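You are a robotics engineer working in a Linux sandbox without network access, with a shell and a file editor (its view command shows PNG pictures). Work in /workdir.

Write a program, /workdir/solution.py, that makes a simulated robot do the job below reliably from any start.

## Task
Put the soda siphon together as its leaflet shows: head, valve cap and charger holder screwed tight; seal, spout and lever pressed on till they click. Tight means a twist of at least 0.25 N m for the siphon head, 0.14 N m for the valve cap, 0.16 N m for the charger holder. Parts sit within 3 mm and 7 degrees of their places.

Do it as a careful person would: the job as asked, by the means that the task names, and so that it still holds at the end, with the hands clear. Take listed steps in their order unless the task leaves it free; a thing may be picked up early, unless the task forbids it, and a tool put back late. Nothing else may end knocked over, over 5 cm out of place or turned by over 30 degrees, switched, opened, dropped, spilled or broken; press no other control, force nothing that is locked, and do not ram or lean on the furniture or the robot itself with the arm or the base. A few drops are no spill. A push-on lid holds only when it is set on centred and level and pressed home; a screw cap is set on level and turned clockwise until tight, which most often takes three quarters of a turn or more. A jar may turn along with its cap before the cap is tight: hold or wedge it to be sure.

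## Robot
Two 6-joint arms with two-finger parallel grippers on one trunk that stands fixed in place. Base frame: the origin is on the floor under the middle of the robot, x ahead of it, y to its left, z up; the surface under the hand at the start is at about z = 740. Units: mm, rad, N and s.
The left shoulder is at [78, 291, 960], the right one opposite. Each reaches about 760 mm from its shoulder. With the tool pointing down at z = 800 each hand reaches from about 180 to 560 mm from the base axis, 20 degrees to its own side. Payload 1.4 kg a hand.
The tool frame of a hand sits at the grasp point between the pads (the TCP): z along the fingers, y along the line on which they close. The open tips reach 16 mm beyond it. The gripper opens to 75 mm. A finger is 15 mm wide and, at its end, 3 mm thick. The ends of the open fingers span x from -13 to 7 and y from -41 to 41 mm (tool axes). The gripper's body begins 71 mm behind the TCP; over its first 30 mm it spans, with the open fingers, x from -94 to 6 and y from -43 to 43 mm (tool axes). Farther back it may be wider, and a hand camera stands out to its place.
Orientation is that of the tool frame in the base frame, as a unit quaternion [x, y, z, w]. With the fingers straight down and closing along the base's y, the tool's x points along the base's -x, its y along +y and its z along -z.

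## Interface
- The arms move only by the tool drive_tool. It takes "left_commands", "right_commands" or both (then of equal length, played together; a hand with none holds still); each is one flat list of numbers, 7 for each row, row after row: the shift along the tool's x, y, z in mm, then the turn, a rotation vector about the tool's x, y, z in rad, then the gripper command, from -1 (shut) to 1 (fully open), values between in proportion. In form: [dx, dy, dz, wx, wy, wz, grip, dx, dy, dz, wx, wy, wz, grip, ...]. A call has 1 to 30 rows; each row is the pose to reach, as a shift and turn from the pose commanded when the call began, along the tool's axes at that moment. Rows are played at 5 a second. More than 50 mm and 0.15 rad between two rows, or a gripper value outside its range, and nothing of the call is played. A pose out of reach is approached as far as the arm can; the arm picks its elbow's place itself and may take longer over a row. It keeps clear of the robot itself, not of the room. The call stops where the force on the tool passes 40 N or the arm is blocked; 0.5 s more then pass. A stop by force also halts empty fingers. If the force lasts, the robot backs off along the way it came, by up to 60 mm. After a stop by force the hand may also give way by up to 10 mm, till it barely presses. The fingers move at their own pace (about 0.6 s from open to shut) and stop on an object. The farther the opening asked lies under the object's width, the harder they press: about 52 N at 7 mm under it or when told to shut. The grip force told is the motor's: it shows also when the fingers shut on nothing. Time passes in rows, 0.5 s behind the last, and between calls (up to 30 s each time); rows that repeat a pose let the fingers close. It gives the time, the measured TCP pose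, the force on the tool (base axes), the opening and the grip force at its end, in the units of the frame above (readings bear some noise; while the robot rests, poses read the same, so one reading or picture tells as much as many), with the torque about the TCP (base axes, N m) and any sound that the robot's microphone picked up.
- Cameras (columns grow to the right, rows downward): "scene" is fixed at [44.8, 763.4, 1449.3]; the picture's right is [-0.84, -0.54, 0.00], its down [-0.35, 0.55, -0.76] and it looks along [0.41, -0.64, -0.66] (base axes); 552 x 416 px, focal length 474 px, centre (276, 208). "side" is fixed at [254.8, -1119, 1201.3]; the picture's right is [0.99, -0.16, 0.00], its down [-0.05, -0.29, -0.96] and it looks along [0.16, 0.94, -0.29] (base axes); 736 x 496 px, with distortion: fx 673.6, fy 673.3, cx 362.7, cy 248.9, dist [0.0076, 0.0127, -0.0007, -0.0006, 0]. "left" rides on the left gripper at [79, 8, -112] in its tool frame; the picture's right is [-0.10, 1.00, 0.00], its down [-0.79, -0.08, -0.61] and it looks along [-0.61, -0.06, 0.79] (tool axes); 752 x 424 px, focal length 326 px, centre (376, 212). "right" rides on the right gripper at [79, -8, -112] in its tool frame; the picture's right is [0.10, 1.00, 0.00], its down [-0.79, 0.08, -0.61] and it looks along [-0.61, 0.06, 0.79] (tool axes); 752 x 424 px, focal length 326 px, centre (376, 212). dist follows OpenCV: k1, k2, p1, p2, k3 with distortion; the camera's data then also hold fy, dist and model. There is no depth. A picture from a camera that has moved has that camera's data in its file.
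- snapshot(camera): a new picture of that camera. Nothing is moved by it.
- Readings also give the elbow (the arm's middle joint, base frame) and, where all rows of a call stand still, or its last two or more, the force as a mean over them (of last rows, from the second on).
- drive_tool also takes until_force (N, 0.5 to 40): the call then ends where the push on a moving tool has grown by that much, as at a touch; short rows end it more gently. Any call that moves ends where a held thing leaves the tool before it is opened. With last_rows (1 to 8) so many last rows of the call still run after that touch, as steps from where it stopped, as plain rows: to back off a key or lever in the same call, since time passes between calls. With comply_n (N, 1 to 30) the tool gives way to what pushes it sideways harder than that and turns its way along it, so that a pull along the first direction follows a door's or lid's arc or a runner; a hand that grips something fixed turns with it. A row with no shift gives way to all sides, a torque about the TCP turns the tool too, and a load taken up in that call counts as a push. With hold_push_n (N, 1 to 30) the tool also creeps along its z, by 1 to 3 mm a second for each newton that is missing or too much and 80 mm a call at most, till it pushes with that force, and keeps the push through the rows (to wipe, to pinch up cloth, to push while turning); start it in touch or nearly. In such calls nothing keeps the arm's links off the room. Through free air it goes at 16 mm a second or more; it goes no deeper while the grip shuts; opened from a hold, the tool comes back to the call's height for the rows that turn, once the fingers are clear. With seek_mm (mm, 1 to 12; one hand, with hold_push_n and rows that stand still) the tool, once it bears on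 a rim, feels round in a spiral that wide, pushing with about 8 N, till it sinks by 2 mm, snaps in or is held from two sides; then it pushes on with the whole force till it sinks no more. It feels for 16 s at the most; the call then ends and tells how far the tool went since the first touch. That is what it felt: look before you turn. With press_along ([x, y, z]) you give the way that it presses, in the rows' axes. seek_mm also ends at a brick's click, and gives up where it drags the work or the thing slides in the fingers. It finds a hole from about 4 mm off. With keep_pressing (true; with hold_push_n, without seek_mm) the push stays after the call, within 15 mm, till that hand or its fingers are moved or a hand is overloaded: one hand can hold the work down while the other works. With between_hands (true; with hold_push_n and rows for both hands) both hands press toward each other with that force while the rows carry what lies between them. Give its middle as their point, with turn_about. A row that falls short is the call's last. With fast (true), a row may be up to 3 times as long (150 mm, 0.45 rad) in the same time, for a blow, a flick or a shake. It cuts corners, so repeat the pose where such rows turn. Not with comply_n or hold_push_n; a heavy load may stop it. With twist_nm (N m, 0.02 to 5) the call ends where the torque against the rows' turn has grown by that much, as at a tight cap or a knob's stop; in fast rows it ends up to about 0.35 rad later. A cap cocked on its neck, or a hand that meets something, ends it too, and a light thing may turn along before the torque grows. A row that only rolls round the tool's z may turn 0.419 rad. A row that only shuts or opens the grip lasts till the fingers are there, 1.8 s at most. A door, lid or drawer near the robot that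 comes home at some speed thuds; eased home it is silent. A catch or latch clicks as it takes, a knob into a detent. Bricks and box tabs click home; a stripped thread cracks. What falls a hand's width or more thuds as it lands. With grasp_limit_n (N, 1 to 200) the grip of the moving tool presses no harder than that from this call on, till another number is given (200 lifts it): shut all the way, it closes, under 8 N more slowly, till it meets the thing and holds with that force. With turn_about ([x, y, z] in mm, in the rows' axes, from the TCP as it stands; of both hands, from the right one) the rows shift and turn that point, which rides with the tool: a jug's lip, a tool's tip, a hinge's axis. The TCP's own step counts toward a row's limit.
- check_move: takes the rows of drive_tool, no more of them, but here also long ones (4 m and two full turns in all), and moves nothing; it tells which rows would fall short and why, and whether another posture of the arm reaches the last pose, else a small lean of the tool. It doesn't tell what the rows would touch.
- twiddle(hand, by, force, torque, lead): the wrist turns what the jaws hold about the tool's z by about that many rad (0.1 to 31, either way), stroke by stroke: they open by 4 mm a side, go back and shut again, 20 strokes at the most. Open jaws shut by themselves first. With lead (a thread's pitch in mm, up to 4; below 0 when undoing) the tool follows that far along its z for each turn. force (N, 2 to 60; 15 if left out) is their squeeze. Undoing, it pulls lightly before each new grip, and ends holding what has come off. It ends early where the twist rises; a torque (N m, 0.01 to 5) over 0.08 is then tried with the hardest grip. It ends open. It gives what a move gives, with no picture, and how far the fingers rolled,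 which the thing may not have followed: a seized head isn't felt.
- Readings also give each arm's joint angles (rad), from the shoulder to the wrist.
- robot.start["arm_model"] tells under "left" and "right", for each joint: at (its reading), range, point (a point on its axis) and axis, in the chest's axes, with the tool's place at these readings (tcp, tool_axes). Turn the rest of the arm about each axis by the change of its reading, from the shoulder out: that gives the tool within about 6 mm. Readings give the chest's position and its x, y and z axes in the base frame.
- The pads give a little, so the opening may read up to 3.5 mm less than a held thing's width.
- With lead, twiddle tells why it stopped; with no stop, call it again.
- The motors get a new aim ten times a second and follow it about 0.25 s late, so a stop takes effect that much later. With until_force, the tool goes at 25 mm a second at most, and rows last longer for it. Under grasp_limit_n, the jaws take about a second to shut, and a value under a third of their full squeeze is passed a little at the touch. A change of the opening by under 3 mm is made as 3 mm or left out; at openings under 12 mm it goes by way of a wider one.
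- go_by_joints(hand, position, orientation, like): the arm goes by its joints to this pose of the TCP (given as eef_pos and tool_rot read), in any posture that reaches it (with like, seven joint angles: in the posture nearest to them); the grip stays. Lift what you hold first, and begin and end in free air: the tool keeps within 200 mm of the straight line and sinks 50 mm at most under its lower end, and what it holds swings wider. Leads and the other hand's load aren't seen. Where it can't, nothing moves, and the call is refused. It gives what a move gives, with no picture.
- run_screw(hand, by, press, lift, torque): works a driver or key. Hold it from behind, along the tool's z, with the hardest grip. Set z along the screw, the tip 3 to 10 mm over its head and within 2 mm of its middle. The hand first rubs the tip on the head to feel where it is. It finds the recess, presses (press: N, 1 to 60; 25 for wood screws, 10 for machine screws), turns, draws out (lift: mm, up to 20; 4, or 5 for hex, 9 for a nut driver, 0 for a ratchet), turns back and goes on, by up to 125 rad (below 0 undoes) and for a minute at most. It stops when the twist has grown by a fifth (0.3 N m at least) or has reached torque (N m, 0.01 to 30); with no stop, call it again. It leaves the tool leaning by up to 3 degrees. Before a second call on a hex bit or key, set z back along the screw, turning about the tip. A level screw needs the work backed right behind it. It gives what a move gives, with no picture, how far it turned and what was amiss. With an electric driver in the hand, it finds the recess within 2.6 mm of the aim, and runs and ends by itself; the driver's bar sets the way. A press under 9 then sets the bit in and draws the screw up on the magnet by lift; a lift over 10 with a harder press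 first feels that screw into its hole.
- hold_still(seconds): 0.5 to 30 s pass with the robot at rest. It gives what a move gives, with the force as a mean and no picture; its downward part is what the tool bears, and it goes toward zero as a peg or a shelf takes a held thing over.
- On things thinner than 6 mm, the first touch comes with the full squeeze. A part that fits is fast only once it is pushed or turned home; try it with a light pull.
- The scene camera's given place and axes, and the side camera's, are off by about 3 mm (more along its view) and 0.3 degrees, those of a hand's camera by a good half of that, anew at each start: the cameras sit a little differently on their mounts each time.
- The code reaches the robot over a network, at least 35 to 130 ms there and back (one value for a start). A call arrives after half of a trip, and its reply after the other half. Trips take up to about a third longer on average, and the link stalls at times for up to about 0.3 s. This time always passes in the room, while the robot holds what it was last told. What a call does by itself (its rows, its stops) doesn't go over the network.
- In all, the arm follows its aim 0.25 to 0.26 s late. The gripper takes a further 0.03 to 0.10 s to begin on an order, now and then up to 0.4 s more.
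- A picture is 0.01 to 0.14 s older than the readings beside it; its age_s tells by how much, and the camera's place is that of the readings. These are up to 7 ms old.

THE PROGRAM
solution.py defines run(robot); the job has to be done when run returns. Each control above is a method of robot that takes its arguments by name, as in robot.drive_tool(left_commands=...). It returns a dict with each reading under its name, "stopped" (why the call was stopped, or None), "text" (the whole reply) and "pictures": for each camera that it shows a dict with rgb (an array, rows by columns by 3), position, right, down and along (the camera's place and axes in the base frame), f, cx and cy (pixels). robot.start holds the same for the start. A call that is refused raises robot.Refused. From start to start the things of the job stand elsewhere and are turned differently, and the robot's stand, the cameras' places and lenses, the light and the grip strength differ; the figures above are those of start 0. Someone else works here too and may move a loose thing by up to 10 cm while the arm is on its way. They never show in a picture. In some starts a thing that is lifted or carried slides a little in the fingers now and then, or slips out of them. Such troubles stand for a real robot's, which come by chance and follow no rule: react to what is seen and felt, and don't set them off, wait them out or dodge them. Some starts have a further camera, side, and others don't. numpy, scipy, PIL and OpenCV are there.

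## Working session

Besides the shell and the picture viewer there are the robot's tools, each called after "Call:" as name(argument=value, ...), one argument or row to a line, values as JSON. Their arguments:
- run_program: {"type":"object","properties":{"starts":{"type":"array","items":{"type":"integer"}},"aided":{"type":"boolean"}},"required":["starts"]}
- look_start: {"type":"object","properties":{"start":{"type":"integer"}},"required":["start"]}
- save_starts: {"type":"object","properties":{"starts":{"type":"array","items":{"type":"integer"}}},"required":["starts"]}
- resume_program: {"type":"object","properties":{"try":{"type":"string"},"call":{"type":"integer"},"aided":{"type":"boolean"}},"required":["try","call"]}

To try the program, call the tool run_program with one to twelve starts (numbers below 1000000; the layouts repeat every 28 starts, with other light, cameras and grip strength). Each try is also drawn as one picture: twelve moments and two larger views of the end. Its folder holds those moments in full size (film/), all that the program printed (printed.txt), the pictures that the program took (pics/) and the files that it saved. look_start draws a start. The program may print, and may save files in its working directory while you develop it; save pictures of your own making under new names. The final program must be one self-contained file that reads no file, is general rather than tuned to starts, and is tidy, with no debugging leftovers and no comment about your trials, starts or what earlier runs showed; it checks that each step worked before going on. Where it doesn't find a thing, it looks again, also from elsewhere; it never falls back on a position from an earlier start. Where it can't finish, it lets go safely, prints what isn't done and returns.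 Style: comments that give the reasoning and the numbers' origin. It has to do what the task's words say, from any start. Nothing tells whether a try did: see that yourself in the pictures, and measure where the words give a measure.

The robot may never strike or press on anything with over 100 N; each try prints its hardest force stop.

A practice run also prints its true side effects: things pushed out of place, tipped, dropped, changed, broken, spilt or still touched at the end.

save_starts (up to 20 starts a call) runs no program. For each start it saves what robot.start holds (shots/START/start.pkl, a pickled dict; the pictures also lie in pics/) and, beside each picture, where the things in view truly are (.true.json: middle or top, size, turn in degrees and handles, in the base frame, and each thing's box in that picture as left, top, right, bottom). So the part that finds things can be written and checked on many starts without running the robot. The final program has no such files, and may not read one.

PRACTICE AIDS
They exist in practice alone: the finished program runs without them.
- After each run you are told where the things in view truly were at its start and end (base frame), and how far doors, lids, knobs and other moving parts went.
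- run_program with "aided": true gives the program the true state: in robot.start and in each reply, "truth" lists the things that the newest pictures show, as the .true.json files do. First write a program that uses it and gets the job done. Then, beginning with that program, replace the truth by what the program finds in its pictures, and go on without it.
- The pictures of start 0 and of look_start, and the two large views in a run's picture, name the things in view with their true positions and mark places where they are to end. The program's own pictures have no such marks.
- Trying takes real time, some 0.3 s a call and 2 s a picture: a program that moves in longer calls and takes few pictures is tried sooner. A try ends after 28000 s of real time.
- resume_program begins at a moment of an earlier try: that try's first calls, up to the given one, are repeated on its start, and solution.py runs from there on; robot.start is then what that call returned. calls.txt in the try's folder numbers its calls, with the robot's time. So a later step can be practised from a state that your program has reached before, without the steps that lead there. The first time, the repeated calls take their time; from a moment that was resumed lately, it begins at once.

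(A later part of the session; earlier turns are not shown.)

```bash
cd /workdir && cat src/i_skills.py
```

```text
# ---------------------------------------------------------------------------
# Looking, picking up and setting down
# ---------------------------------------------------------------------------

def aimed(hand, x, y, z, yaw, lean):
    """A tool pose of the left hand, or its mirror image for the right one."""
    return shift(x, SIDE[hand] * y, z) @ turn("z", SIDE[hand] * yaw) @ turn("y", -lean) @ DOWN


# These six views of each hand cover the table in reach, and their turns show the wrist's errors.
SURVEY = [(290, 190, 1010, 0, -2), (380, 220, 1030, 0, 14), (470, 220, 1050, 0, 30), (400, 90, 1000, 80, 0),
          (430, 330, 1000, -80, 0), (330, 300, 995, 90, -12)]
PARKED = (300, 430, 1030, 30, 14)
SQUEEZE = {"bottle": 200, "gasket": 10, "seal": 4, "spring": 10}  # N; rubber and the spring would give


class Hands(Planner):
    def __init__(self, robot):
        super().__init__(robot)
        self.held = dict.fromkeys(SIDE)  # the Hold that each hand grips

    def load(self, hand):
        return next((name for name in self.things() if self.parent[name] == hand), None)

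    def look(self, hands, *wanted):
        """Takes pictures and learns from all in them. Tells which things were seen in place and which missed."""
        pictures, seen = [self.snap(hand) for hand in hands], {}
        for name in wanted:
            if name not in SPINS and self.parent[name] == "head":
                self.find_swing(name, pictures)
        for picture in pictures:
            for name, there in self.see(picture, wanted).items():
                seen[name] = there or seen.get(name, False)
        return seen

    def miss(self, name):
        self.strayed.add(name)
        return Trouble(f"the {name} isn't where it was")

    def park(self, hand):
        goal = aimed(hand, *PARKED)
        if np.linalg.norm(gap(self.pose(hand), goal)[:3]) > 30:
            self.travel(hand, goal)

    def survey(self):
        """Pictures of the whole table. Every survey after the first takes them from a little elsewhere."""
        pictures, aside = [], np.array([40, 60, 15, 25, 5]) * bool(self.support)
        for hand in SIDE:
            self.park(hand)
        for hand in [hand for hand in SIDE if not self.held[hand]]:
            self.grip[hand] = OPEN
            for view in SURVEY:
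                goal = aimed(hand, *(view + aside * self.chance.uniform(-1, 1, 5)))
                q = self.posture(hand, goal)
                if leeway(q) > 0 and Room(self, hand).clearance(goal, q, OPEN, True) > 20:
                    self.travel(hand, goal)
                    pictures.append(self.snap(hand))
                    self.see_fingers(pictures[-1])
                    self.see(pictures[-1], [])
            self.park(hand)
        return pictures

    def close_views(self, hand, spot, radius):
        """Goes on to each of two views of a spot that lie at a wide angle."""
        across = None
        self.park(OTHER[hand])
        self.grip[hand] = OPEN
        for _ in range(2):
            if (view := self.viewpoint(hand, spot, radius, across)) is not None:
                self.travel(hand, view)
                yield
                across = spot - self.pose(hand + " eye")[:3, 3]

    def free_hand(self, spot):
        hand = "left" if spot[1] > 0 else "right"
        return OTHER[hand] if self.held[hand] else hand

    def inspect(self, name):
        """Seeks a thing in close pictures of where it was thought to be."""
        self.strayed.add(name)
        spot, pictures = apply(self.pose(name), SHAPES[name].middle), []
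        hand, stack = self.free_hand(spot), name in self.parent.values()
        for _ in self.close_views(hand, spot + 40 * stack * UP, SHAPES[name].radius):
            pictures.append(self.snap(hand))
            self.see(pictures[-1], [])
        if pictures and stack:
            self.find_siphon(pictures)
        elif pictures:
            self.find(pictures, [name], spot)

    def seek(self, name):
        """Looks for a thing where it last was, then all over the table. What shows but faintly gets a close look."""
        if name in self.parent:
            self.inspect(name)
        if name in self.strayed and name not in self.parent.values():
            self.find(self.survey(), [name])
            if name not in self.strayed and self.support[name] < 0.6:
                self.inspect(name)
        if name in self.strayed:
            if not self.parent.get(name):
                raise Trouble(f"the {name} is nowhere to be seen")
            self.strayed.remove(name)  # it hasn't fallen off the siphon, so it is still on there

    def begin(self):
        """Finds all things on the table."""
        for hand in SIDE:
            x, y, z = self.read[hand][:3, 3]
            if z < 985 and self.floor > TABLE:
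                self.slide(hand, pose((min(x, 400), y, 990), self.read[hand]))
        if self.floor > TABLE:
            pictures = self.survey()
            # The boldest things set the cameras right. The leaflet comes next, as its print may pass for a small part.
            self.find(pictures, list(CUES)[:7])
            if "bottle" in self.strayed:
                raise Trouble("the bottle is nowhere to be seen")
            self.find_leaflet(pictures)
            self.find_table(pictures)
            self.find(pictures)
            self.floor = TABLE
        for name in SEATS:
            if name in self.strayed or self.support[name] < 0.5:
                self.seek(name)
                self.support[name] = 1

    def close_in(self, name, hand, T, opening, stops):
        """Brings a hand to the pose T on a thing, looking anew when it is so many mm from there."""
        anchors = {name} | ({"head"} if self.parent[name] == "head" else set())
        for back in stops:
            self.slide(hand, self.pose(name) @ T @ shift(z=-back))
            self.unsettle(name, 1 + back / 12)
            seen = self.look([hand], *anchors)
            if not any(seen.get(anchor) for anchor in anchors):
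                raise self.miss(self.root(name))
            self.grip[hand] = opening
        goal = self.pose(name) @ T
        self.slide(hand, goal, 8)
        self.settle(hand, goal, within=0.7)

    def squeeze(self, name, hand, width, force):
        self.fingers(hand, 0, grasp_limit_n=force)
        if not self.grips(hand, width):
            raise self.miss(self.root(name))

    def grips(self, hand, width):
        """Whether the fingers have stopped on something so wide. The pads give by up to 3.5 mm."""
        return max(width - 5, 0.6) < self.opening[hand] < width + 3

    def pick(self, name, grasp):
        hand, lift = grasp.hand, 25
        if self.parent[name]:
            lift = max(SEATS[name].entry + HOVER - self.height(name), 5)
        self.park(OTHER[hand])
        self.grip[hand] = OPEN
        self.travel(hand, self.pose(name) @ grasp.T @ shift(z=-BACK))
        self.close_in(name, hand, grasp.T, grasp.opening, (BACK, 18))
        self.squeeze(name, hand, grasp.hold.width, SQUEEZE.get(name, 30))
        # The pads centre the part between them and set its sides along them.
        pads = pose(apply(self.pose(name), grasp.hold.frame[:3, 3]), self.pose(hand))
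        off = apply(inv(self.pose(hand)), pads[:3, 3])[1]
        self.hang(name, hand, pose(-off * pads[:3, 1]) @ self.pose(name), pads, (1, 0, 1, 1, 1, 1),
                  sigmas((0.5, 0.2, 0.5), (0.5, 1.5, 0.5)))
        self.held[hand] = grasp.hold
        goal = shift(z=lift) @ self.pose(hand)
        self.slide(hand, goal, 8)
        self.settle(hand, goal, within=6)  # a load makes the wrist sag
        self.look([hand], name)

    def aim(self, kind, name, T):
        """The pose, spun as suits the arm, in which to leave a held part at a station; None if there is none."""
        hand, grasp = self.parent[name], inv(self.local[name])
        family = Family(self.held[hand], 0, spins(10 if name in SPINS else 360) @ grasp)
        _, best = kind(self, {hand: Room(self, hand, OTHER[hand])}, name, T, [family], 0.2).best(hand, 0)
        return None if best is None else T @ best @ inv(grasp)

    def let_go(self, name, parent, T, spread, play):
        hand = self.parent[name]
        self.fingers(hand, self.held[hand].width + 2 * play)
        self.add(name, parent, inv(self.pose(parent)) @ T, spread)
        self.held[hand] = None

    def set_down(self, name, T=None):
        """Puts a held thing on the table: at a pose if that can be done, else wherever it can."""
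        anywhere = (resting(name, tilt, *spot, degrees)
                    for spot in itertools.islice(self.free_spots(name, SHAPES[name].radius), 6)
                    for tilt in RESTS[name] for degrees in range(0, 360, 30))
        aims = (self.aim(OnTable, name, T) for T in itertools.chain([] if T is None else [T], anywhere))
        hand, T = self.parent[name], next((T for T in aims if T is not None), None)
        if T is None:
            raise Trouble(f"the {name} can't be set down")
        self.park(OTHER[hand])
        self.travel(hand, shift(z=25) @ T @ inv(self.local[name]))
        self.unsettle(name)
        self.look([hand], name)
        goal = shift(z=4) @ T @ inv(self.local[name])
        self.slide(hand, goal, 8)
        self.step(hand, (0, 0, TABLE - 1 - apply(self.pose(name), SHAPES[name].skin)[:, 2].min()), 1.5)
        off = gap(T, self.pose(name))[:3]
        if np.linalg.norm(off) > 8 or apply(self.pose(name), SHAPES[name].skin)[:, 2].min() > TABLE + 3:
            self.vacant &= np.linalg.norm(PLACES - T[:2, 3], axis=2) > 30
            self.step(hand, 30 * UP)
            raise Trouble(f"the {name} doesn't come down on the table")
        T = pose(off * (1, 1, 0)) @ T
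        self.let_go(name, None, T, resting_spread(name, T, 4, 4), PLAY)
        self.withdraw(hand, BACK)
        self.loosen(hand, sigmas(2, 0.3))
        if not self.look([hand], name).get(name):
            self.seek(name)

    def move_bottle(self):
        """Stands the bottle where both arms can work on it, and it is in the way of as little as may be."""
        if self.parent["bottle"]:
            return self.set_down("bottle")
        rooms, kinds = self.rooms(), families("bottle")
        here = OnTable(self, rooms, "bottle", self.pose("bottle"), kinds)
        for spot in itertools.islice(self.free_spots("bottle", 45), 4):
            if np.linalg.norm(spot - here.T[:2, 3]) < 25:
                return
            there = OnTable(self, rooms, "bottle", shift(*spot, TABLE), kinds)
            if grasp := transfer(here, there):
                self.pick("bottle", grasp)
                return self.set_down("bottle", there.T)

    def fetch(self, name):
        """Takes a part in hand so that it can be fitted, by way of the table if need be."""
        for _ in range(3):
            grasp, stop = self.plan(name)
            if grasp is None:
                raise Trouble(f"there is no way to take the {name}")
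            self.pick(name, grasp)
            if stop is None:
                return
            self.set_down(name, stop.T)
        raise Trouble(f"the {name} doesn't come to lie as it should")


# ---------------------------------------------------------------------------
# Fitting the parts
# ---------------------------------------------------------------------------

class Fitter(Hands):
    def __init__(self, robot):
        super().__init__(robot)
        self.seated, self.done = set(), []  # parts that are on their seats, and those that need nothing more

    def tool_for(self, name, height, aside=(0, 0, 0), spun=None):
        """The tool's pose that has the held part above its seat."""
        seat = self.seat(name)
        if name in SPINS:
            seat = seat @ turn("z", heading((inv(seat) @ (self.pose(name) if spun is None else spun))[:3, 0]))
        return pose(aside) @ seat @ shift(z=height) @ inv(self.local[name])

    def watch(self, hand, spot):
        """Brings the other hand's camera to see a spot from the side."""
        other = OTHER[hand]
        view = self.viewpoint(other, spot, 12, spot - self.pose(hand + " eye")[:3, 3])
        if view is not None:
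            self.grip[other] = OPEN
            self.travel(other, view)

    def carry(self, name):
        """Takes a held part to just above its entry, with the other hand watching."""
        hand, entry, T = self.parent[name], SEATS[name].entry, self.aim(OnSeat, name, self.seat(name))
        if T is None:
            self.set_down(name)
            raise Trouble(f"the {name} can't be fitted as it was held")
        self.park(OTHER[hand])
        self.travel(hand, self.tool_for(name, entry + HOVER + 3, spun=T))
        self.watch(hand, apply(T, (0, 0, entry + 3)))

    def sight(self, name, doubt):
        """Looks with both cameras at a held part and its seat, which may both have moved a little."""
        hand, base = self.parent[name], SEATS[name].parent
        for share in (doubt, 4):
            self.unsettle(name, share)
            self.unsettle(base, share / 2)
            seen = self.look([hand, OTHER[hand]], name, base)
            if seen.get(name, True) and seen.get(base, True):
                return
        if not seen.get(base, True):
            raise self.miss("bottle")
        raise Trouble(f"the {name} has turned in the fingers")

    def lower(self, name, goal, aside):
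        """Lowers a held part towards a height above its seat; tells whether it got there.

        The arm is a spring of 1 to 3 N/mm, so a part that is caught shows as a lag behind the command. Short steps
        keep that lag, and the push, small.
        """
        hand, lag = self.parent[name], -1.0  # friction alone takes up a millimetre when the arm turns back
        while (now := self.height(name)) > goal + 0.7:
            way = gap(self.pose(name), self.seat(name))[:3] + aside
            down = min(2.5 if now > SEATS[name].entry - 16 or lag > 1 else 8, max(now - goal, 1.5))
            self.step(hand, (*np.clip(0.4 * way[:2], -0.5, 0.5), -down), max(down / 3, 1.3))
            lag = max(lag + down - (now - self.height(name)), 0)
            if lag > 2.8:
                return False
        return True

    def insert(self, name):
        """Pecks at a seat till the part goes in as far as the fingers allow.

        The closest fits have 0.4 mm of play, and both the pictures and each move are off by about as much. So a
        part that is caught is lifted a little and tried again close by, in a widening pattern.
        """
        hand, level = self.parent[name], SEATS[name].entry
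        self.sight(name, 1.5)
        self.slide(hand, self.tool_for(name, level + HOVER), 6)
        for peck in range(20):
            aside = 0.25 * math.sqrt(peck) * turn("z", 137.5 * peck)[:3, 0]
            if peck % 5 == 0:
                self.slide(hand, self.tool_for(name, level + 4), 4)
                self.sight(name, 0.5 if peck else 0.2)
            self.slide(hand, self.tool_for(name, level + 3, aside), 4)
            self.settle(hand, self.tool_for(name, level + 2, aside), self.local[name][:3, 3])
            goal = release_height(name, inv(self.local[name]), self.held[hand].width) + 1
            if self.lower(name, goal, aside):
                # A light part may have been pushed up between the pads instead.
                self.sight(name, 1)
                if self.height(name) < goal + 2.5:
                    return
            level = min(self.height(name) + 0.5, SEATS[name].entry)
        raise Trouble(f"the {name} doesn't go in")

    def release(self, name):
        """Lets a part go in its seat, and checks that it stays there."""
        hand, seat = self.parent[name], SEATS[name]
        T = self.tool_for(name, seat.loose * (name in THREADS or name in CLICKS)) @ self.local[name]
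        # A spout or lever droops by 6 degrees on its pin, and may swing on it.
        spread = sigmas((0.7, 0.7, 2), (1.5, 1.5, 3) if name in SPINS else (2, 5, 0))
        self.let_go(name, seat.parent, T, np.diag(spread ** 2), 3)
        self.withdraw(hand, 35)
        self.check(name, [hand, OTHER[hand]], seat.loose, 5 if name in SPINS else 12)

    def check(self, name, hands, height, tilt):
        """Makes sure that a part sits at a height above its seat, unless it is hidden in there."""
        def looks():
            yield hands
            self.loosen(name, sigmas((1.5, 1.5, 5), 5))
            yield hands
            spot = apply(self.seat(name), (0, 0, SEATS[name].entry))
            hand = self.free_hand(spot)
            for _ in self.close_views(hand, spot, 15):
                yield [hand]

        for cameras in looks():
            seen = self.look(cameras, name, SEATS[name].parent).get(name)
            off = inv(self.seat(name) @ shift(z=height)) @ self.pose(name)
            if seen is not False and np.abs(off[:3, 3]).max() < 2.7 and angle(off[:3, 2], UP) < tilt:
                return self.seated.add(name)
        self.seated.discard(name)
        if not seen:
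            self.strayed.add(name)
        raise Trouble(f"the {name} doesn't sit as it should")
```

```bash
cd /workdir && cat src/j_fasten.py src/k_job.py src/z_debug.py
```

```text
# ---------------------------------------------------------------------------
# Screwing and pressing
# ---------------------------------------------------------------------------

# Where each screwed part is gripped, and the twist (N m) that the task asks for.
THREADS = {"head": (Hold(shift(z=53), 22.4), 0.25), "cap": (Hold(shift(z=11), 32), 0.14),
           "holder": (Hold(shift(z=62), 29.6), 0.16)}
# Where each part that clicks is pressed. Spout and lever are gripped, since they lock at whatever bearing they have
# when they click. The seal ends flush with its ring, so the fingertips, 10 mm apart, just bear on it.
CLICKS = {"spout": Hold(shift(z=13), 15.4, False), "seal": Hold(shift(z=9.7), 10), "lever": Hold(shift(z=39), 15.8, False)}


def from_above(middle, degrees, lean, depth):
    """Tool poses that lean about the pads' line, with the fingertips so deep beyond a point."""
    return pose(middle) @ np.array([turn("z", a) for a in degrees]) @ turn("y", -lean) @ DOWN @ shift(-1, 0, depth - 16)


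class Fastener(Fitter):
    def downward(self, hand, force):
        """A push from the fingertips that ends well within the bottle's foot, and so can't tip it."""
        way = self.pose("bottle")[:3, 3] - apply(self.pose(hand), (0, 0, 12))
        return force * unit(way * (0.7, 0.7, 1))

    def stroke(self, name, degrees=None):
        """The cost, hand, first tool pose on the seat, and sweep of the best stroke that turns a screwed part.

        With degrees, it is the whole siphon that is to turn so far, with this part for a handle.
        """
        hold, options = THREADS[name][0], []
        middle = apply(self.seat(name) @ shift(z=self.height(name) if name in self.seated else 0), hold.frame[:3, 3])
        axis = self.pose("bottle")[:3, 3] if degrees else middle
        sweeps = np.arange(0, min(degrees or 150, 150) + 10, 10)
        turns = pose(axis) @ np.array([turn("z", -a) for a in sweeps]) @ pose(-axis)
        for hand, room in self.rooms(name).items():
            for lean in (10, 15, 20, 25, 35):
                firsts = from_above(middle, range(0, 360, 10), lean, 8)
                poses = turns[:, None] @ firsts
                postures = self.posture(hand, np.array([poses, shift(z=-10) @ poses, poses @ shift(z=-20)]))
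                free = leeway(postures).min(axis=0) > 0.08
                clear = [within and room.clearance(T, q, hold.width + 2 * PLAY) > 3
                         for T, q, within in zip(firsts, postures[0, 0], free[0])]
                free &= [np.roll(clear, 0 if degrees else k) for k in range(len(sweeps))]
                sweep = 10 * free.cumprod(axis=0).sum(axis=0) - 10
                if sweep.max() >= min(40, sweeps[-1]):
                    first = np.flatnonzero(sweep == sweep.max())
                    options.append(((sweeps[-1] - sweep.max()) / 30 + lean / 15, hand,
                                    inv(self.seat(name)) @ firsts[first[len(first) // 2]], sweep.max()))
        return min(options, key=lambda option: option[0], default=(np.inf, None, None, 0))

    def reach(self, name, hand, T, opening):
        """Takes a hand to 20 mm short of a pose on the siphon."""
        if hand is None:
            raise Trouble(f"no hand can get at the {name}")
        self.park(OTHER[hand])
        self.grip[hand] = opening
        self.travel(hand, self.seat(name) @ T @ shift(z=-20))

    def turn_siphon(self, degrees):
        """Turns the siphon clockwise on the table by its topmost screwed part, which can't come loose that way."""
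        name = [name for name in THREADS if name in self.done][-1]
        width = THREADS[name][0].width
        while degrees > 7:
            _, hand, T, sweep = self.stroke(name, degrees)
            self.reach(name, hand, T, width + 2 * PLAY)
            self.close_in(name, hand, inv(self.pose(name)) @ self.seat(name) @ T, width + 2 * PLAY, (20,))
            self.squeeze(name, hand, width, 200)
            before = self.pose("head")
            turned = self.spin(hand, self.pose("bottle")[:3, 3], min(sweep, degrees))
            self.local["bottle"] = self.local["bottle"] @ turn("z", -turned)
            self.fingers(hand, width + 2 * PLAY)
            self.withdraw(hand, 25)
            self.loosen("bottle", sigmas((3, 3, 0), (0, 0, 5)))
            seen = self.look([hand], name, "head")
            if not (seen.get(name) or seen.get("head")):
                raise self.miss("bottle")
            degrees -= max((-heading((inv(before) @ self.pose("head"))[:3, 0]) + 20) % 360 - 20, 5)

    def screw(self, name):
        """Screws a part down, stroke by stroke. All three threads take three turns."""
        (hold, torque), seat = THREADS[name], SEATS[name]
        _, hand, T, sweep = self.stroke(name)
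        self.reach(name, hand, T, hold.width + 2 * PLAY)
        first, total = (self.seat(name) @ T)[:3, :3], 0
        while total < 1500:
            middle = apply(self.pose(name), hold.frame[:3, 3])
            grasp = inv(self.pose(name)) @ pose(middle, first) @ shift(-1, 0, 8 - 16)
            self.close_in(name, hand, grasp, hold.width + 2 * PLAY, (0,) if total else (20, 0))
            self.squeeze(name, hand, hold.width, 200)
            # Pressed on the table, the bottle stands a twist of 0.025 N m for each newton.
            self.bear(hand, self.downward(hand, 12))
            middle = apply(self.pose(name), hold.frame[:3, 3])
            turned, tight = self.spin(hand, middle, sweep, twist_nm=0.15), False
            if self.last["stopped"]:
                more, tight = self.tighten(hand, middle, torque)
                turned += more
            self.bear(hand, np.zeros(3))
            self.fingers(hand, hold.width + 2 * PLAY)
            sunk = min(seat.loose * turned / 1080, self.height(name))
            self.local[name] = self.local[name] @ shift(z=-sunk) @ turn("z", -turned)
            self.loosen(name, sigmas((0, 0, 0.3), (0, 0, 5)))
            self.unsettle(name, 3 if tight else 2)
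            if tight:
                self.withdraw(hand, 25)
                return self.check(name, [hand], 0, 4)
            self.look([hand], name, "head")
            self.spin(hand, middle, -turned)
            total += max(turned, 30)
        self.seated.discard(name)
        raise Trouble(f"the thread of the {name} doesn't take")

    def tighten(self, hand, middle, torque):
        """Twists in small steps up to twice the torque. Tells how far that went and whether the torque was reached.

        The joints' friction puts up to 0.15 N m into the reading, and the bottle turns along before it can do harm.
        """
        self.bear(hand, self.downward(hand, 7 + 55 * torque))
        turned, most = 0, 0
        for _ in range(8):
            turned += self.spin(hand, middle, 2)
            most = max(most, self.last[hand + "_ft_torque"][2])
            if most > 2 * torque + 0.1:
                break
        turned += self.spin(hand, middle, -2)
        return turned, most > torque + 0.15

    def pressing(self, name):
        """The cost, hand and tool pose on the seat that suit pressing a part home."""
        hold, options = CLICKS[name], []
        middle = apply(self.seat(name), hold.frame[:3, 3])
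        bearings = np.arange(0, 360, 15 if hold.round else 180) + heading(self.seat(name)[:3, 0])
        poses = np.concatenate([from_above(middle, bearings, lean, 0) for lean in range(-15, 36, 5)])
        poses = poses @ (shift(x=-0.3) if hold.round else shift(z=7))
        line = unit((self.pose("bottle")[:3, 3] - middle) * (0.7, 0.7, 1))
        for hand, room in self.rooms(name).items():
            postures = self.posture(hand, np.array([poses, shift(z=-15) @ poses, poses @ shift(z=-25)]))
            # The wrist is soft, so it had best lie on the line of the push.
            wrists = poses[:, :3] @ np.r_[-WRIST_TO_TCP, 1] - middle
            costs = strain(postures, 0.1).max(axis=0) + np.linalg.norm(np.cross(wrists, line), axis=1) / 25
            opening = hold.width + (0 if hold.round else 2 * PLAY)
            cost, index = cheapest(costs + self.whim(len(costs)), lambda k: crowding(
                room.clearance(shift(z=4) @ poses[k], postures[0, k], opening)), 20)
            if index is not None:
                options.append((cost, hand, inv(self.seat(name)) @ poses[index]))
        return min(options, key=lambda option: option[0], default=(np.inf, None, None))

    def press(self, name):
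        hold, (_, hand, T) = CLICKS[name], self.pressing(name)
        opening = hold.width + (0 if hold.round else 2 * PLAY)
        self.reach(name, hand, T, opening)
        self.watch(hand, apply(self.pose(name), hold.frame[:3, 3]))
        self.unsettle(name, 2)
        self.look([hand, OTHER[hand]], name, "head")
        if hold.round:
            above = shift(z=self.height(name) + 3)
            self.close_in(name, hand, inv(self.pose(name)) @ self.seat(name) @ above @ T, opening, (4,))
            self.step(hand, -3 * UP, 1)
        else:
            self.close_in(name, hand, T, opening, (8,))
            self.squeeze(name, hand, hold.width, 200)
            self.straighten(name, hand)
        clicked = self.push(hand)
        self.fingers(hand, opening)
        self.withdraw(hand, 25)
        if clicked:
            self.local[name] = self.local[name] @ shift(z=-self.height(name))
        self.loosen(name, sigmas((0.2, 0.2, 1.5), 2))
        self.unsettle(name, 2)
        if not clicked:
            self.check(name, [hand, OTHER[hand]], SEATS[name].loose, 12)
            raise Trouble(f"the {name} doesn't click")
        self.look([hand, OTHER[hand]], name, "head")

    def straighten(self, name, hand):
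        """Sets a gripped part upright on its pin and turns it to its bearing."""
        for _ in range(5):
            self.loosen(name, sigmas(0.2, 2))
            self.unsettle(name, 0.5)
            seen = self.look([hand, OTHER[hand]], name, "head").get(name)
            off = gap(self.pose(name), self.seat(name)) * (0, 0, 0, 1, 1, 1)
            if seen and np.abs(off / sigmas(1, (3, 3, 1.5))).max() < 1:
                return
            straight = nudge(self.pose(name), off)
            self.slide(hand, straight @ inv(self.pose(name)) @ self.pose(hand), 4)
            self.local[name] = inv(self.pose("head")) @ straight
        raise Trouble(f"the {name} doesn't come to point the right way")

    def push(self, hand):
        """Pushes ever harder till something clicks, staying under the robot's force stop at 40 N."""
        start, way, clicked = apply(self.pose(hand), (0, 0, 16)), self.downward(hand, 1), False
        for force in range(6, 60, 3):
            reply = self.bear(hand, force * way)
            clicked = any(sound in reply.get("heard", "") for sound in ("snap", "click"))
            slid = np.linalg.norm((apply(self.pose(hand), (0, 0, 16)) - start)[:2]) > 12
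            if clicked or slid or reply["stopped"] or np.linalg.norm(reply[hand + "_ft_force"]) > 37:
                break
        self.bear(hand, np.zeros(3))
        return clicked


# ---------------------------------------------------------------------------
# The job
# ---------------------------------------------------------------------------

TRIES = 7  # for each step


class Job(Fastener):
    def effort(self, name):
        """The cost of what is still to do with a part, as the siphon now stands."""
        cost = self.stroke(name)[0] if name in THREADS else self.pressing(name)[0] if name in CLICKS else 0
        if name in self.seated:
            return cost
        rooms, kinds = self.rooms(name), families(name)
        here, seat = OnTable(self, rooms, name, self.pose(name), kinds), OnSeat(self, rooms, name, self.seat(name), kinds)
        # A grasp that can't be had where the part lies can be had after setting it down elsewhere.
        costs = np.minimum(here.rough, np.minimum.reduceat(here.bias(), here.starts[:-1]) + 4)
        costs += seat.rough + [family.cost for family in kinds]

        def further(index):
            row, kind = divmod(index, len(kinds))
            return seat.best(list(rooms)[row], kind)[0] - seat.rough[row, kind]

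        # What can't be fastened as it stands may yet be after another turn.
        return cheapest(costs.ravel(), further, 8)[0] + min(cost, 12)

    def orient(self, name):
        """Turns the siphon so that a seat off its axis lies well for the hands."""
        if not SEATS[name].T[:2, 3].any():
            return
        start, turns = self.local["bottle"], np.arange(0, 360, 30)

        def further(index):
            self.local["bottle"] = start @ turn("z", -turns[index])
            return self.effort(name)

        _, index = cheapest((turns > 0) * 2 + turns / 180, further, len(turns))
        self.local["bottle"] = start
        if index:
            self.turn_siphon(turns[index])

    def mount(self, name):
        if name not in self.seated:
            if self.parent[name] not in SIDE:
                self.orient(name)
                self.fetch(name)
            self.carry(name)
            self.insert(name)
            self.release(name)
        if name in THREADS or name in CLICKS:
            if self.effort(name) > 8:
                self.orient(name)
            (self.screw if name in THREADS else self.press)(name)
        self.done.append(name)

    def recover(self):
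        """Ends any push, takes the hands out of the work, and finds again what has strayed."""
        for hand in SIDE:
            name = self.load(hand)
            if self.force[hand].any():
                self.bear(hand, np.zeros(3))
            if name:
                self.fingers(hand, 0)
                if not self.grips(hand, self.held[hand].width):
                    T = resting(name, RESTS[name][0], *self.pose(name)[:2, 3], 0)
                    self.add(name, None, T, resting_spread(name, T, 5, 5))
                    self.strayed.add(name)
                    self.held[hand] = name = None
            if name in SEATS and np.linalg.norm(gap(self.pose(name), self.seat(name))[:2]) < 15:
                self.slide(hand, shift(z=max(SEATS[name].entry + HOVER - self.height(name), 0)) @ self.pose(hand), 6)
            elif not name and Room(self, hand).clearance_at(self.q[hand]) < 15:
                self.fingers(hand, self.opening[hand] + PLAY)
                self.withdraw(hand, BACK)
        if self.setbacks % 3 == 0 and "bottle" in self.parent.values():
            self.strayed.add("bottle")
        for name in self.things():
            if name in self.strayed:
                self.seek(name)

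    def attempt(self, step, *args):
        """Does a step, starting over from where things stand after each setback."""
        for self.setbacks in range(TRIES):
            try:
                if self.setbacks:
                    self.recover()
                return step(*args)
            except (Trouble, self.robot.Refused) as trouble:
                print(f"Setback: {trouble}.")
        raise Trouble("too many setbacks")

    def finish(self):
        """Leaves both hands empty and clear of everything."""
        for hand in SIDE:
            if name := self.load(hand):
                self.set_down(name)
        for hand in SIDE:
            self.grip[hand] = OPEN
            self.park(hand)

    def work(self):
        self.attempt(self.begin)
        self.attempt(self.move_bottle)
        for name in SEATS:
            self.attempt(self.mount, name)


def run(robot):
    job = Job(robot)
    try:
        job.work()
    except Trouble:
        print("Not done:", ", ".join(name for name in SEATS if name not in job.done))
        job.strayed.clear()
        job.attempt(job.recover)
    else:
        print("The siphon is put together.")
    job.attempt(job.finish)


# ======================= development harness (not part of the final program) =======================
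import pickle, time, base64, zlib, traceback
from PIL import Image
np.set_printoptions(precision=2, suppress=True, linewidth=220)
TRUE = {'bottle':'siphon bottle','collar':'neck collar','sleeve':'level sleeve','riser':'riser tube','gasket':'neck gasket','head':'siphon head','piston':'valve piston','spring':'valve spring','cap':'valve cap','spout':'siphon spout','seal':'inlet seal','charger':'gas charger','holder':'charger holder','lever':'siphon lever'}
LOG = open('log.txt', 'w', buffering=1) if 'OFFLINE' not in globals() else None
CALLS = LOG and open('calls.pkl', 'wb')
def log(*a):
    if LOG: print(*a, file=LOG)

class Spy:
    def __init__(s, robot, n=0): s.r, s.n, s.start, s.Refused, s.truth = robot, n, robot.start, robot.Refused, {}
    def __getattr__(s, k):
        f = getattr(s.r, k)
        def call(**kw):
            s.n += 1; r = f(**kw)
            for t in r.get('truth') or []: s.truth[t['name']] = t
            if k != 'snapshot' and 'time_s' in r:
                h = kw.get('hand') or ('left' if 'left_commands' in kw else 'right'); c = kw.get(h + '_commands', [])
                pickle.dump((s.n, k, kw, {a: b for a, b in r.items() if a not in ('pictures', 'truth')}), CALLS); CALLS.flush()
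                extra = [l for l in r['text'].split('\n') if l and not l.startswith(('left_', 'right_', 'time_s', 'chest', 'left joints allow', 'right joints allow'))]
                log(f"  #{s.n} {r['time_s']:.1f} {k[:5]} {h[0]} n{len(c)//7}", np.array(c[-7:]), {a: b for a, b in kw.items() if 'commands' not in a} or '', '->', r[h + '_eef_pos'], 'F', r[h + '_ft_force'], 'M', r[h + '_ft_torque'], 'w', r[h + '_gripper_width'], r[h + '_gripper_force'], extra or '')
            return r
        return call

_see = Sight.see
def see(self, picture, names, others=True):
    before = {n: (self.pose(n), self.spread(n, self.recall(picture))) for n in self.things()}; T0 = picture.T
    seen = _see(self, picture, names, others)
    if LOG and others:
        n = self.robot.n; self.recall(picture); im = cv2.resize(picture.rgb, None, fx=2, fy=2, interpolation=cv2.INTER_CUBIC)
        for name in self.things():
            o = Outline(picture, SHAPES[name], self.pose(name), self.bodies(name))
            for u in o.uv * 2 + 0.5: cv2.circle(im, (int(u[0] * 16), int(u[1] * 16)), 8, {True: (0, 255, 0), False: (255, 0, 255), None: (0, 200, 255)}[seen.get(name)], -1, cv2.LINE_AA, 4)
        Image.fromarray(picture.rgb).save(f'r{n:04d}.png'); Image.fromarray(im[::-1, ::-1]).save(f'o{n:04d}.jpg', quality=85)
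        held = [m for m in self.things() if self.parent[m] in SIDE]
        log(f'  #{n} look {picture.hand[0]}', 'seen', ' '.join(m.upper() if m in names else m[:3] for m in seen if seen[m]), '| MISSED' * (not all(seen.values())), *[m.upper() if m in names else m[:3] for m in seen if not seen[m]],
            *[f'| {m} rel {offs(self, m)} sd {np.sqrt(np.diag(self.spread(m, SEATS[m].parent))) * (1, 1, 1, 57, 57, 57)}' for m in held if m in SEATS])
        pickle.dump((picture.hand, picture.T, {m: self.pose(m) for m in self.things()}, {h: (self.pose(h), self.opening[h]) for h in SIDE}, seen, T0, before, np.median(self.whites[picture.hand], axis=0)), open(f'o{n:04d}.pkl', 'wb'))
    return seen
Sight.see = see

def offs(self, m):
    D = inv(pose(self.seat(m)[:3, 3])) @ self.pose(m)
    return np.r_[D[:3, 3], np.degrees(D[:2, 2])]

def tr(self, *names):
    return {n: (t['centre'], t['foot_top_z'], t['tilt'], t['yaw']) for n in names if (t := self.robot.truth.get(TRUE[n]))}

def checkpoint(self, tag):
    d = {k: v for k, v in self.__dict__.items() if k not in ('robot', 'last', 'album', 'latest', 'chance')}
    d['held'] = {h: g and g.__dict__ for h, g in self.held.items()}
    pickle.dump((self.robot.n, d), open(f'cp_{tag}.pkl', 'wb')); log('CHECKPOINT', tag, self.robot.n)

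def start(robot, cls):
    if 'RESUME' in globals():
        n, d = pickle.loads(zlib.decompress(base64.b64decode(RESUME))); self = cls(Spy(robot, n)); self.__dict__.update(d); self.take(robot.start)
        self.held = {h: g and Hold(**g) for h, g in self.held.items()}
        return self
    return cls(Spy(robot))

def brief(f):
    def run(robot):
        try: f(robot)
        except Exception as e:
            log(traceback.format_exc()); print('EXC', repr(e), [f'{x.name}:{x.lineno}' for x in traceback.extract_tb(e.__traceback__)][-4:])
    return run

_lower = Fitter.lower
def lower(self, name, goal, aside):
    o = offs(self, name); ok = _lower(self, name, goal, aside); log('PECK', name, ok, 'aim', np.array(aside)[:2], 'from', o, 'to', offs(self, name)); return ok
Fitter.lower = lower

def traced(cls, name, tag=False):
    f = getattr(cls, name)
    def g(self, *a, **k):
        if tag and LOG: checkpoint(self, f'{self.robot.n}_{name}_{a[0] if a else ""}')
        log('>>', name, *[x for x in a if isinstance(x, (str, int, float, np.integer))]); t = time.time()
        try: r = f(self, *a, **k)
        except Trouble as e: log('!!', name, e); raise
        if name in ('tighten', 'push'): log('<<', name, r)
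        if name in ('release', 'screw', 'press'): log('<<', name, a[0], offs(self, a[0]).round(1), 'yaw', round(heading((inv(self.seat(a[0])) @ self.pose(a[0]))[:3, 0]), 1), tr(self, a[0], 'head'))
        return r
    setattr(cls, name, g)
for _n in 'survey inspect seek pick set_down carry check turn_siphon tighten straighten push orient recover release'.split(): traced(Job, _n)
for _n in 'mount insert screw press move_bottle'.split(): traced(Job, _n, True)
```

```bash
cd /workdir && cat tools/fake.py tools/t_plan.py tools/full.py tools/build.py tools/ed.py tools/lg.sh; ls tools; ls runs | tail -40
```

```text
# a kinematic stand-in for planning tests: perfect arms, things where the truth says
exec(open('/workdir/tools/lib.py').read())
from truth import truth
def world(s,cls=None):
    class F(cls or Job):
        def is_table(self,spot,r): return True
    self=F.__new__(F); Sight.__init__(self); self.grip=dict.fromkeys(SIDE,OPEN); self.floor=TABLE; self.held=dict.fromkeys(SIDE); self.album=[]; self.setbacks=0; self.chance=np.random.default_rng(0); self.seated=set(); self.done=[]; self.strayed=set()
    for h in SIDE: T=aimed(h,*PARKED); self.note(h,T,joints(h,T))
    t=truth(s); self.vacant=PLACES[...,0]>200
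    for m in list(SH)+['block','leaflet']:
        tt=t.get(SH.get(m,{'block':'draining block'}.get(m,m)))
        if not tt: continue
        x,y=tt['centre'][:2]; a=tt['yaw']; tilt=RESTS[m][0]
        if m=='leaflet': self.add(m,None,shift(x,y,TABLE)@turn('z',a+90)@shift(x=-67),np.zeros((6,6))); continue
        if m=='spout': tilt,a=-92,a+177
        if m=='lever': tilt=-90
        if m in('sleeve','charger') and tt['tilt']>45: tilt=RESTS[m][1]
        self.add(m,None,resting(m,tilt,x,y,a),np.zeros((6,6)))
    return self
def load(cp,cls=None):
    import glob
    run,tag=cp.split('/'); n,d=pickle.load(open(sorted(glob.glob(f'/workdir/runs/{run}*/cp_{tag}.pkl'))[0],'rb'))
    self=world(0,cls); self.__dict__.update(d); self.vacant=d.get('top',self.vacant); self.held={h:g and Hold(**g) for h,g in self.held.items()}; return self
def why(w,name):
    rooms,kinds=w.rooms(),families(name)
    here,seat=OnTable(w,rooms,name,w.pose(name),kinds),OnSeat(w,rooms,name,w.seat(name),kinds)
    print(name,len(kinds),'families')
    for r,h in enumerate(SIDE):
        for k,f in enumerate(kinds):
            if np.isfinite(here.rough[r,k]+seat.rough[r,k]): print(h,k,f.hold.frame[:3,3],'lean',round(angle(f.poses[0][:3,2],-UP)),'c',round(f.cost,1),'low',seat.low[seat.starts[k]].round(1),'rough',here.rough[r,k].round(1),seat.rough[r,k].round(1),'best',round(here.best(h,k)[0],1),round(seat.best(h,k)[0],1))
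def replies(run):
    import glob
    f=open(glob.glob(f'/workdir/runs/{run}*/calls.pkl')[0],'rb'); out={}
    try:
        while True: n,k,kw,r=pickle.load(f); out[n]=r
    except EOFError: return out
def picture(w,run,n):
    "the picture of call n, developed by the belief w"
    import glob
    d=glob.glob(f'/workdir/runs/{run}*')[0]; R=replies(run); w.take(R[max(k for k in R if k<n)]); hand=pickle.load(open(f'{d}/o{n:04d}.pkl','rb'))[0]
    return w.develop(hand,dict(rgb=np.array(Image.open(f'{d}/r{n:04d}.png').convert('RGB')),f=326.2,cx=376,cy=212))
def draw(w,pic,names=None,k=1):
    w.recall(pic); im=cv2.resize(pic.rgb,None,fx=k,fy=k,interpolation=cv2.INTER_CUBIC)
    for m in names or w.things():
        for u in Outline(pic,SHAPES[m],w.pose(m),w.bodies(m)).uv*k+(k-1)/2: cv2.circle(im,(int(u[0]*16),int(u[1]*16)),10,(255,0,255),-1,cv2.LINE_AA,4)
    return im[::-1,::-1]
def verbose(w):
    m0=w.match
    def match(p,name,slack=0.):
        f,H=m0(p,name,slack); print('  match',p.hand,name,slack,'n',len(f.outline),'shown %.2f edges %.2f col %.2f off2 %.1f'%(f.outline.shown,f.edges,f.colour,f.off@f.off),f.good,gap(w.pose(name),f.T)*(1,1,1,57,57,57)); return f,H
    w.match=match
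def staged(s,upto,spot=None):
    "layout s with the bottle moved and all parts before upto fitted"
    w=world(s); r=w.rooms(); k=families('bottle'); here=OnTable(w,r,'bottle',w.pose('bottle'),k)
    for spot in [spot] if spot else itertools.islice(w.free_spots('bottle',45),4):
        if transfer(here,OnTable(w,r,'bottle',shift(*spot,TABLE),k)): w.local['bottle']=shift(*spot,TABLE); break
    for m in SEATS:
        if m==upto: break
        w.add(m,SEATS[m].parent,SEATS[m].T,np.zeros((6,6))); w.seated.add(m); w.done.append(m)
    return w
exec(open('/workdir/tools/fake.py').read())
ORDER=list(SEATS)
for s in map(int,sys.argv[1:]):
    w=world(s); t0=time.time(); out=[]
    r=w.rooms(); k=families('bottle'); here=OnTable(w,r,'bottle',w.pose('bottle'),k)
    for spot in itertools.islice(w.free_spots('bottle',45),4):
        g=transfer(here,OnTable(w,r,'bottle',shift(*spot,TABLE),k))
        if g: w.local['bottle']=shift(*spot,TABLE); break
    out.append(f'{spot} {g and round(g.cost,1)}')
    for m in ORDER:
        if m not in w.parent: out.append(m+' ?'); w.add(m,SEATS[m].parent,SEATS[m].T,np.zeros((6,6))); continue
        txt=m[:3]; t1=time.time()
        def ts(d): w.local['bottle']=w.local['bottle']@turn('z',-d); out.append(f'turn{d}')
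        w.turn_siphon=ts; w.orient(m)
        for i in range(3):
            g,stop=w.plan(m); txt+=f' {g.hand[0]}{g.cost:.1f}/{angle(g.T[:3,2],-UP):.0f}' if g else ' NONE'
            if stop is None: break
            w.local[m]=stop.T; txt+='>'
        w.add(m,SEATS[m].parent,SEATS[m].T@(turn('z',-90) if m=='head' else pose()),np.zeros((6,6))); w.seated.add(m)
        if m in THREADS or m in CLICKS: txt+=f' e{w.effort(m):.1f}'
        out.append(txt+(f' ({time.time()-t1:.0f}s)' if time.time()-t1>15 else '')); w.done.append(m)
    print(s,' | '.join(out),round(time.time()-t0),flush=True)
_run = run
@brief
def run(robot):
    global Job
    J = Job; job = start(robot, J); Job = lambda robot: job
    try: _run(robot)
    finally: Job = J; print('time', job.last['time_s'], 'calls', job.robot.n)
# build.py [experiment.py] [run/cp_tag]  -> solution.py (dev);  build.py final -> solution.py without the harness
import sys,glob,pickle,zlib,base64
a=sys.argv[1:]; s=''.join(open(f).read() for f in sorted(glob.glob('/workdir/src/[a-y]_*.py')))
if a!=['final']:
    s+=open('/workdir/src/z_debug.py').read()
    for x in a:
        if x.endswith('.py'): s+='\n'+open(x).read()
        else:
            b=open(f'/workdir/runs/{x}.pkl','rb').read(); s+='\nRESUME=%r\n'%base64.b64encode(zlib.compress(b))
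            import pickletools; print('resume at call',next(arg for op,arg,_ in pickletools.genops(b) if op.name.startswith('BININT')))
open('/workdir/solution.py','w').write(s); compile(s,'solution.py','exec')
def sub(f,a,b,n=1):
    f='/workdir/src/'+f if '/' not in f else f
    s=open(f).read(); assert a in s,(f,a); open(f,'w').write(s.replace(a,b) if n==0 else s.replace(a,b,n))
def between(f,a,b,new):
    "replaces from the start of a up to (not including) b"
    f='/workdir/src/'+f if '/' not in f else f
    s=open(f).read(); i=s.index(a); j=s.index(b,i+1) if b else len(s); open(f,'w').write(s[:i]+new+s[j:])
#!/bin/bash
# lg.sh RUN from to : compact log
awk -v a=$2 -v b=$3 '{if (match($0,/^  #[0-9]+/)) n=substr($0,4,RLENGTH-3)+0; if (n>=a && n<=b) print}' /workdir/runs/$1*/log.txt | sed -E 's/ +/ /g; s/\[ /[/g; s/ drive//; s/ sd \[.*//; s/(seen)( (block|leaflet))*/\1/' | cut -c1-${4:-170}
base0.py
bel.py
build.py
cal1.py
cal2.py
cal3.py
crops.py
e1.py
e2.py
e3.py
e4.py
ed.py
exp_begin.py
exp_body.py
exp_survey.py
exp_track.py
fake.py
fit0.py
fit1.py
fitfinger.py
fitk.py
full.py
geo.py
kin.py
kin_probe.py
lay.py
lay2.py
lg.sh
lib.py
ov.py
ovs.py
pshapes.py
rect.py
refit.py
refit1.py
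sh.py
sheet.py
shm.py
stiff.py
stiff2.py
t_find.py
t_guess.py
t_plan.py
t_track.py
truth.py
024_start2805
025_start2805
026_start2805
027_start2805
028_start2805
029_start2805
030_start2805
031_start2805
032_start2805
033_start2805
034_start2805
035_start2805
036_start2805
037_start2805
038_start2805
039_start2802
039_start2803
039_start2806
040_start2828
040_start2829
040_start2830
040_start2831
040_start2832
040_start2833
040_start2834
040_start2835
040_start2836
040_start2837
040_start2838
040_start2839
041_start2840
041_start2841
041_start2842
041_start2843
041_start2844
041_start2845
041_start2859
041_start2863
041_start2864
041_start2866
```

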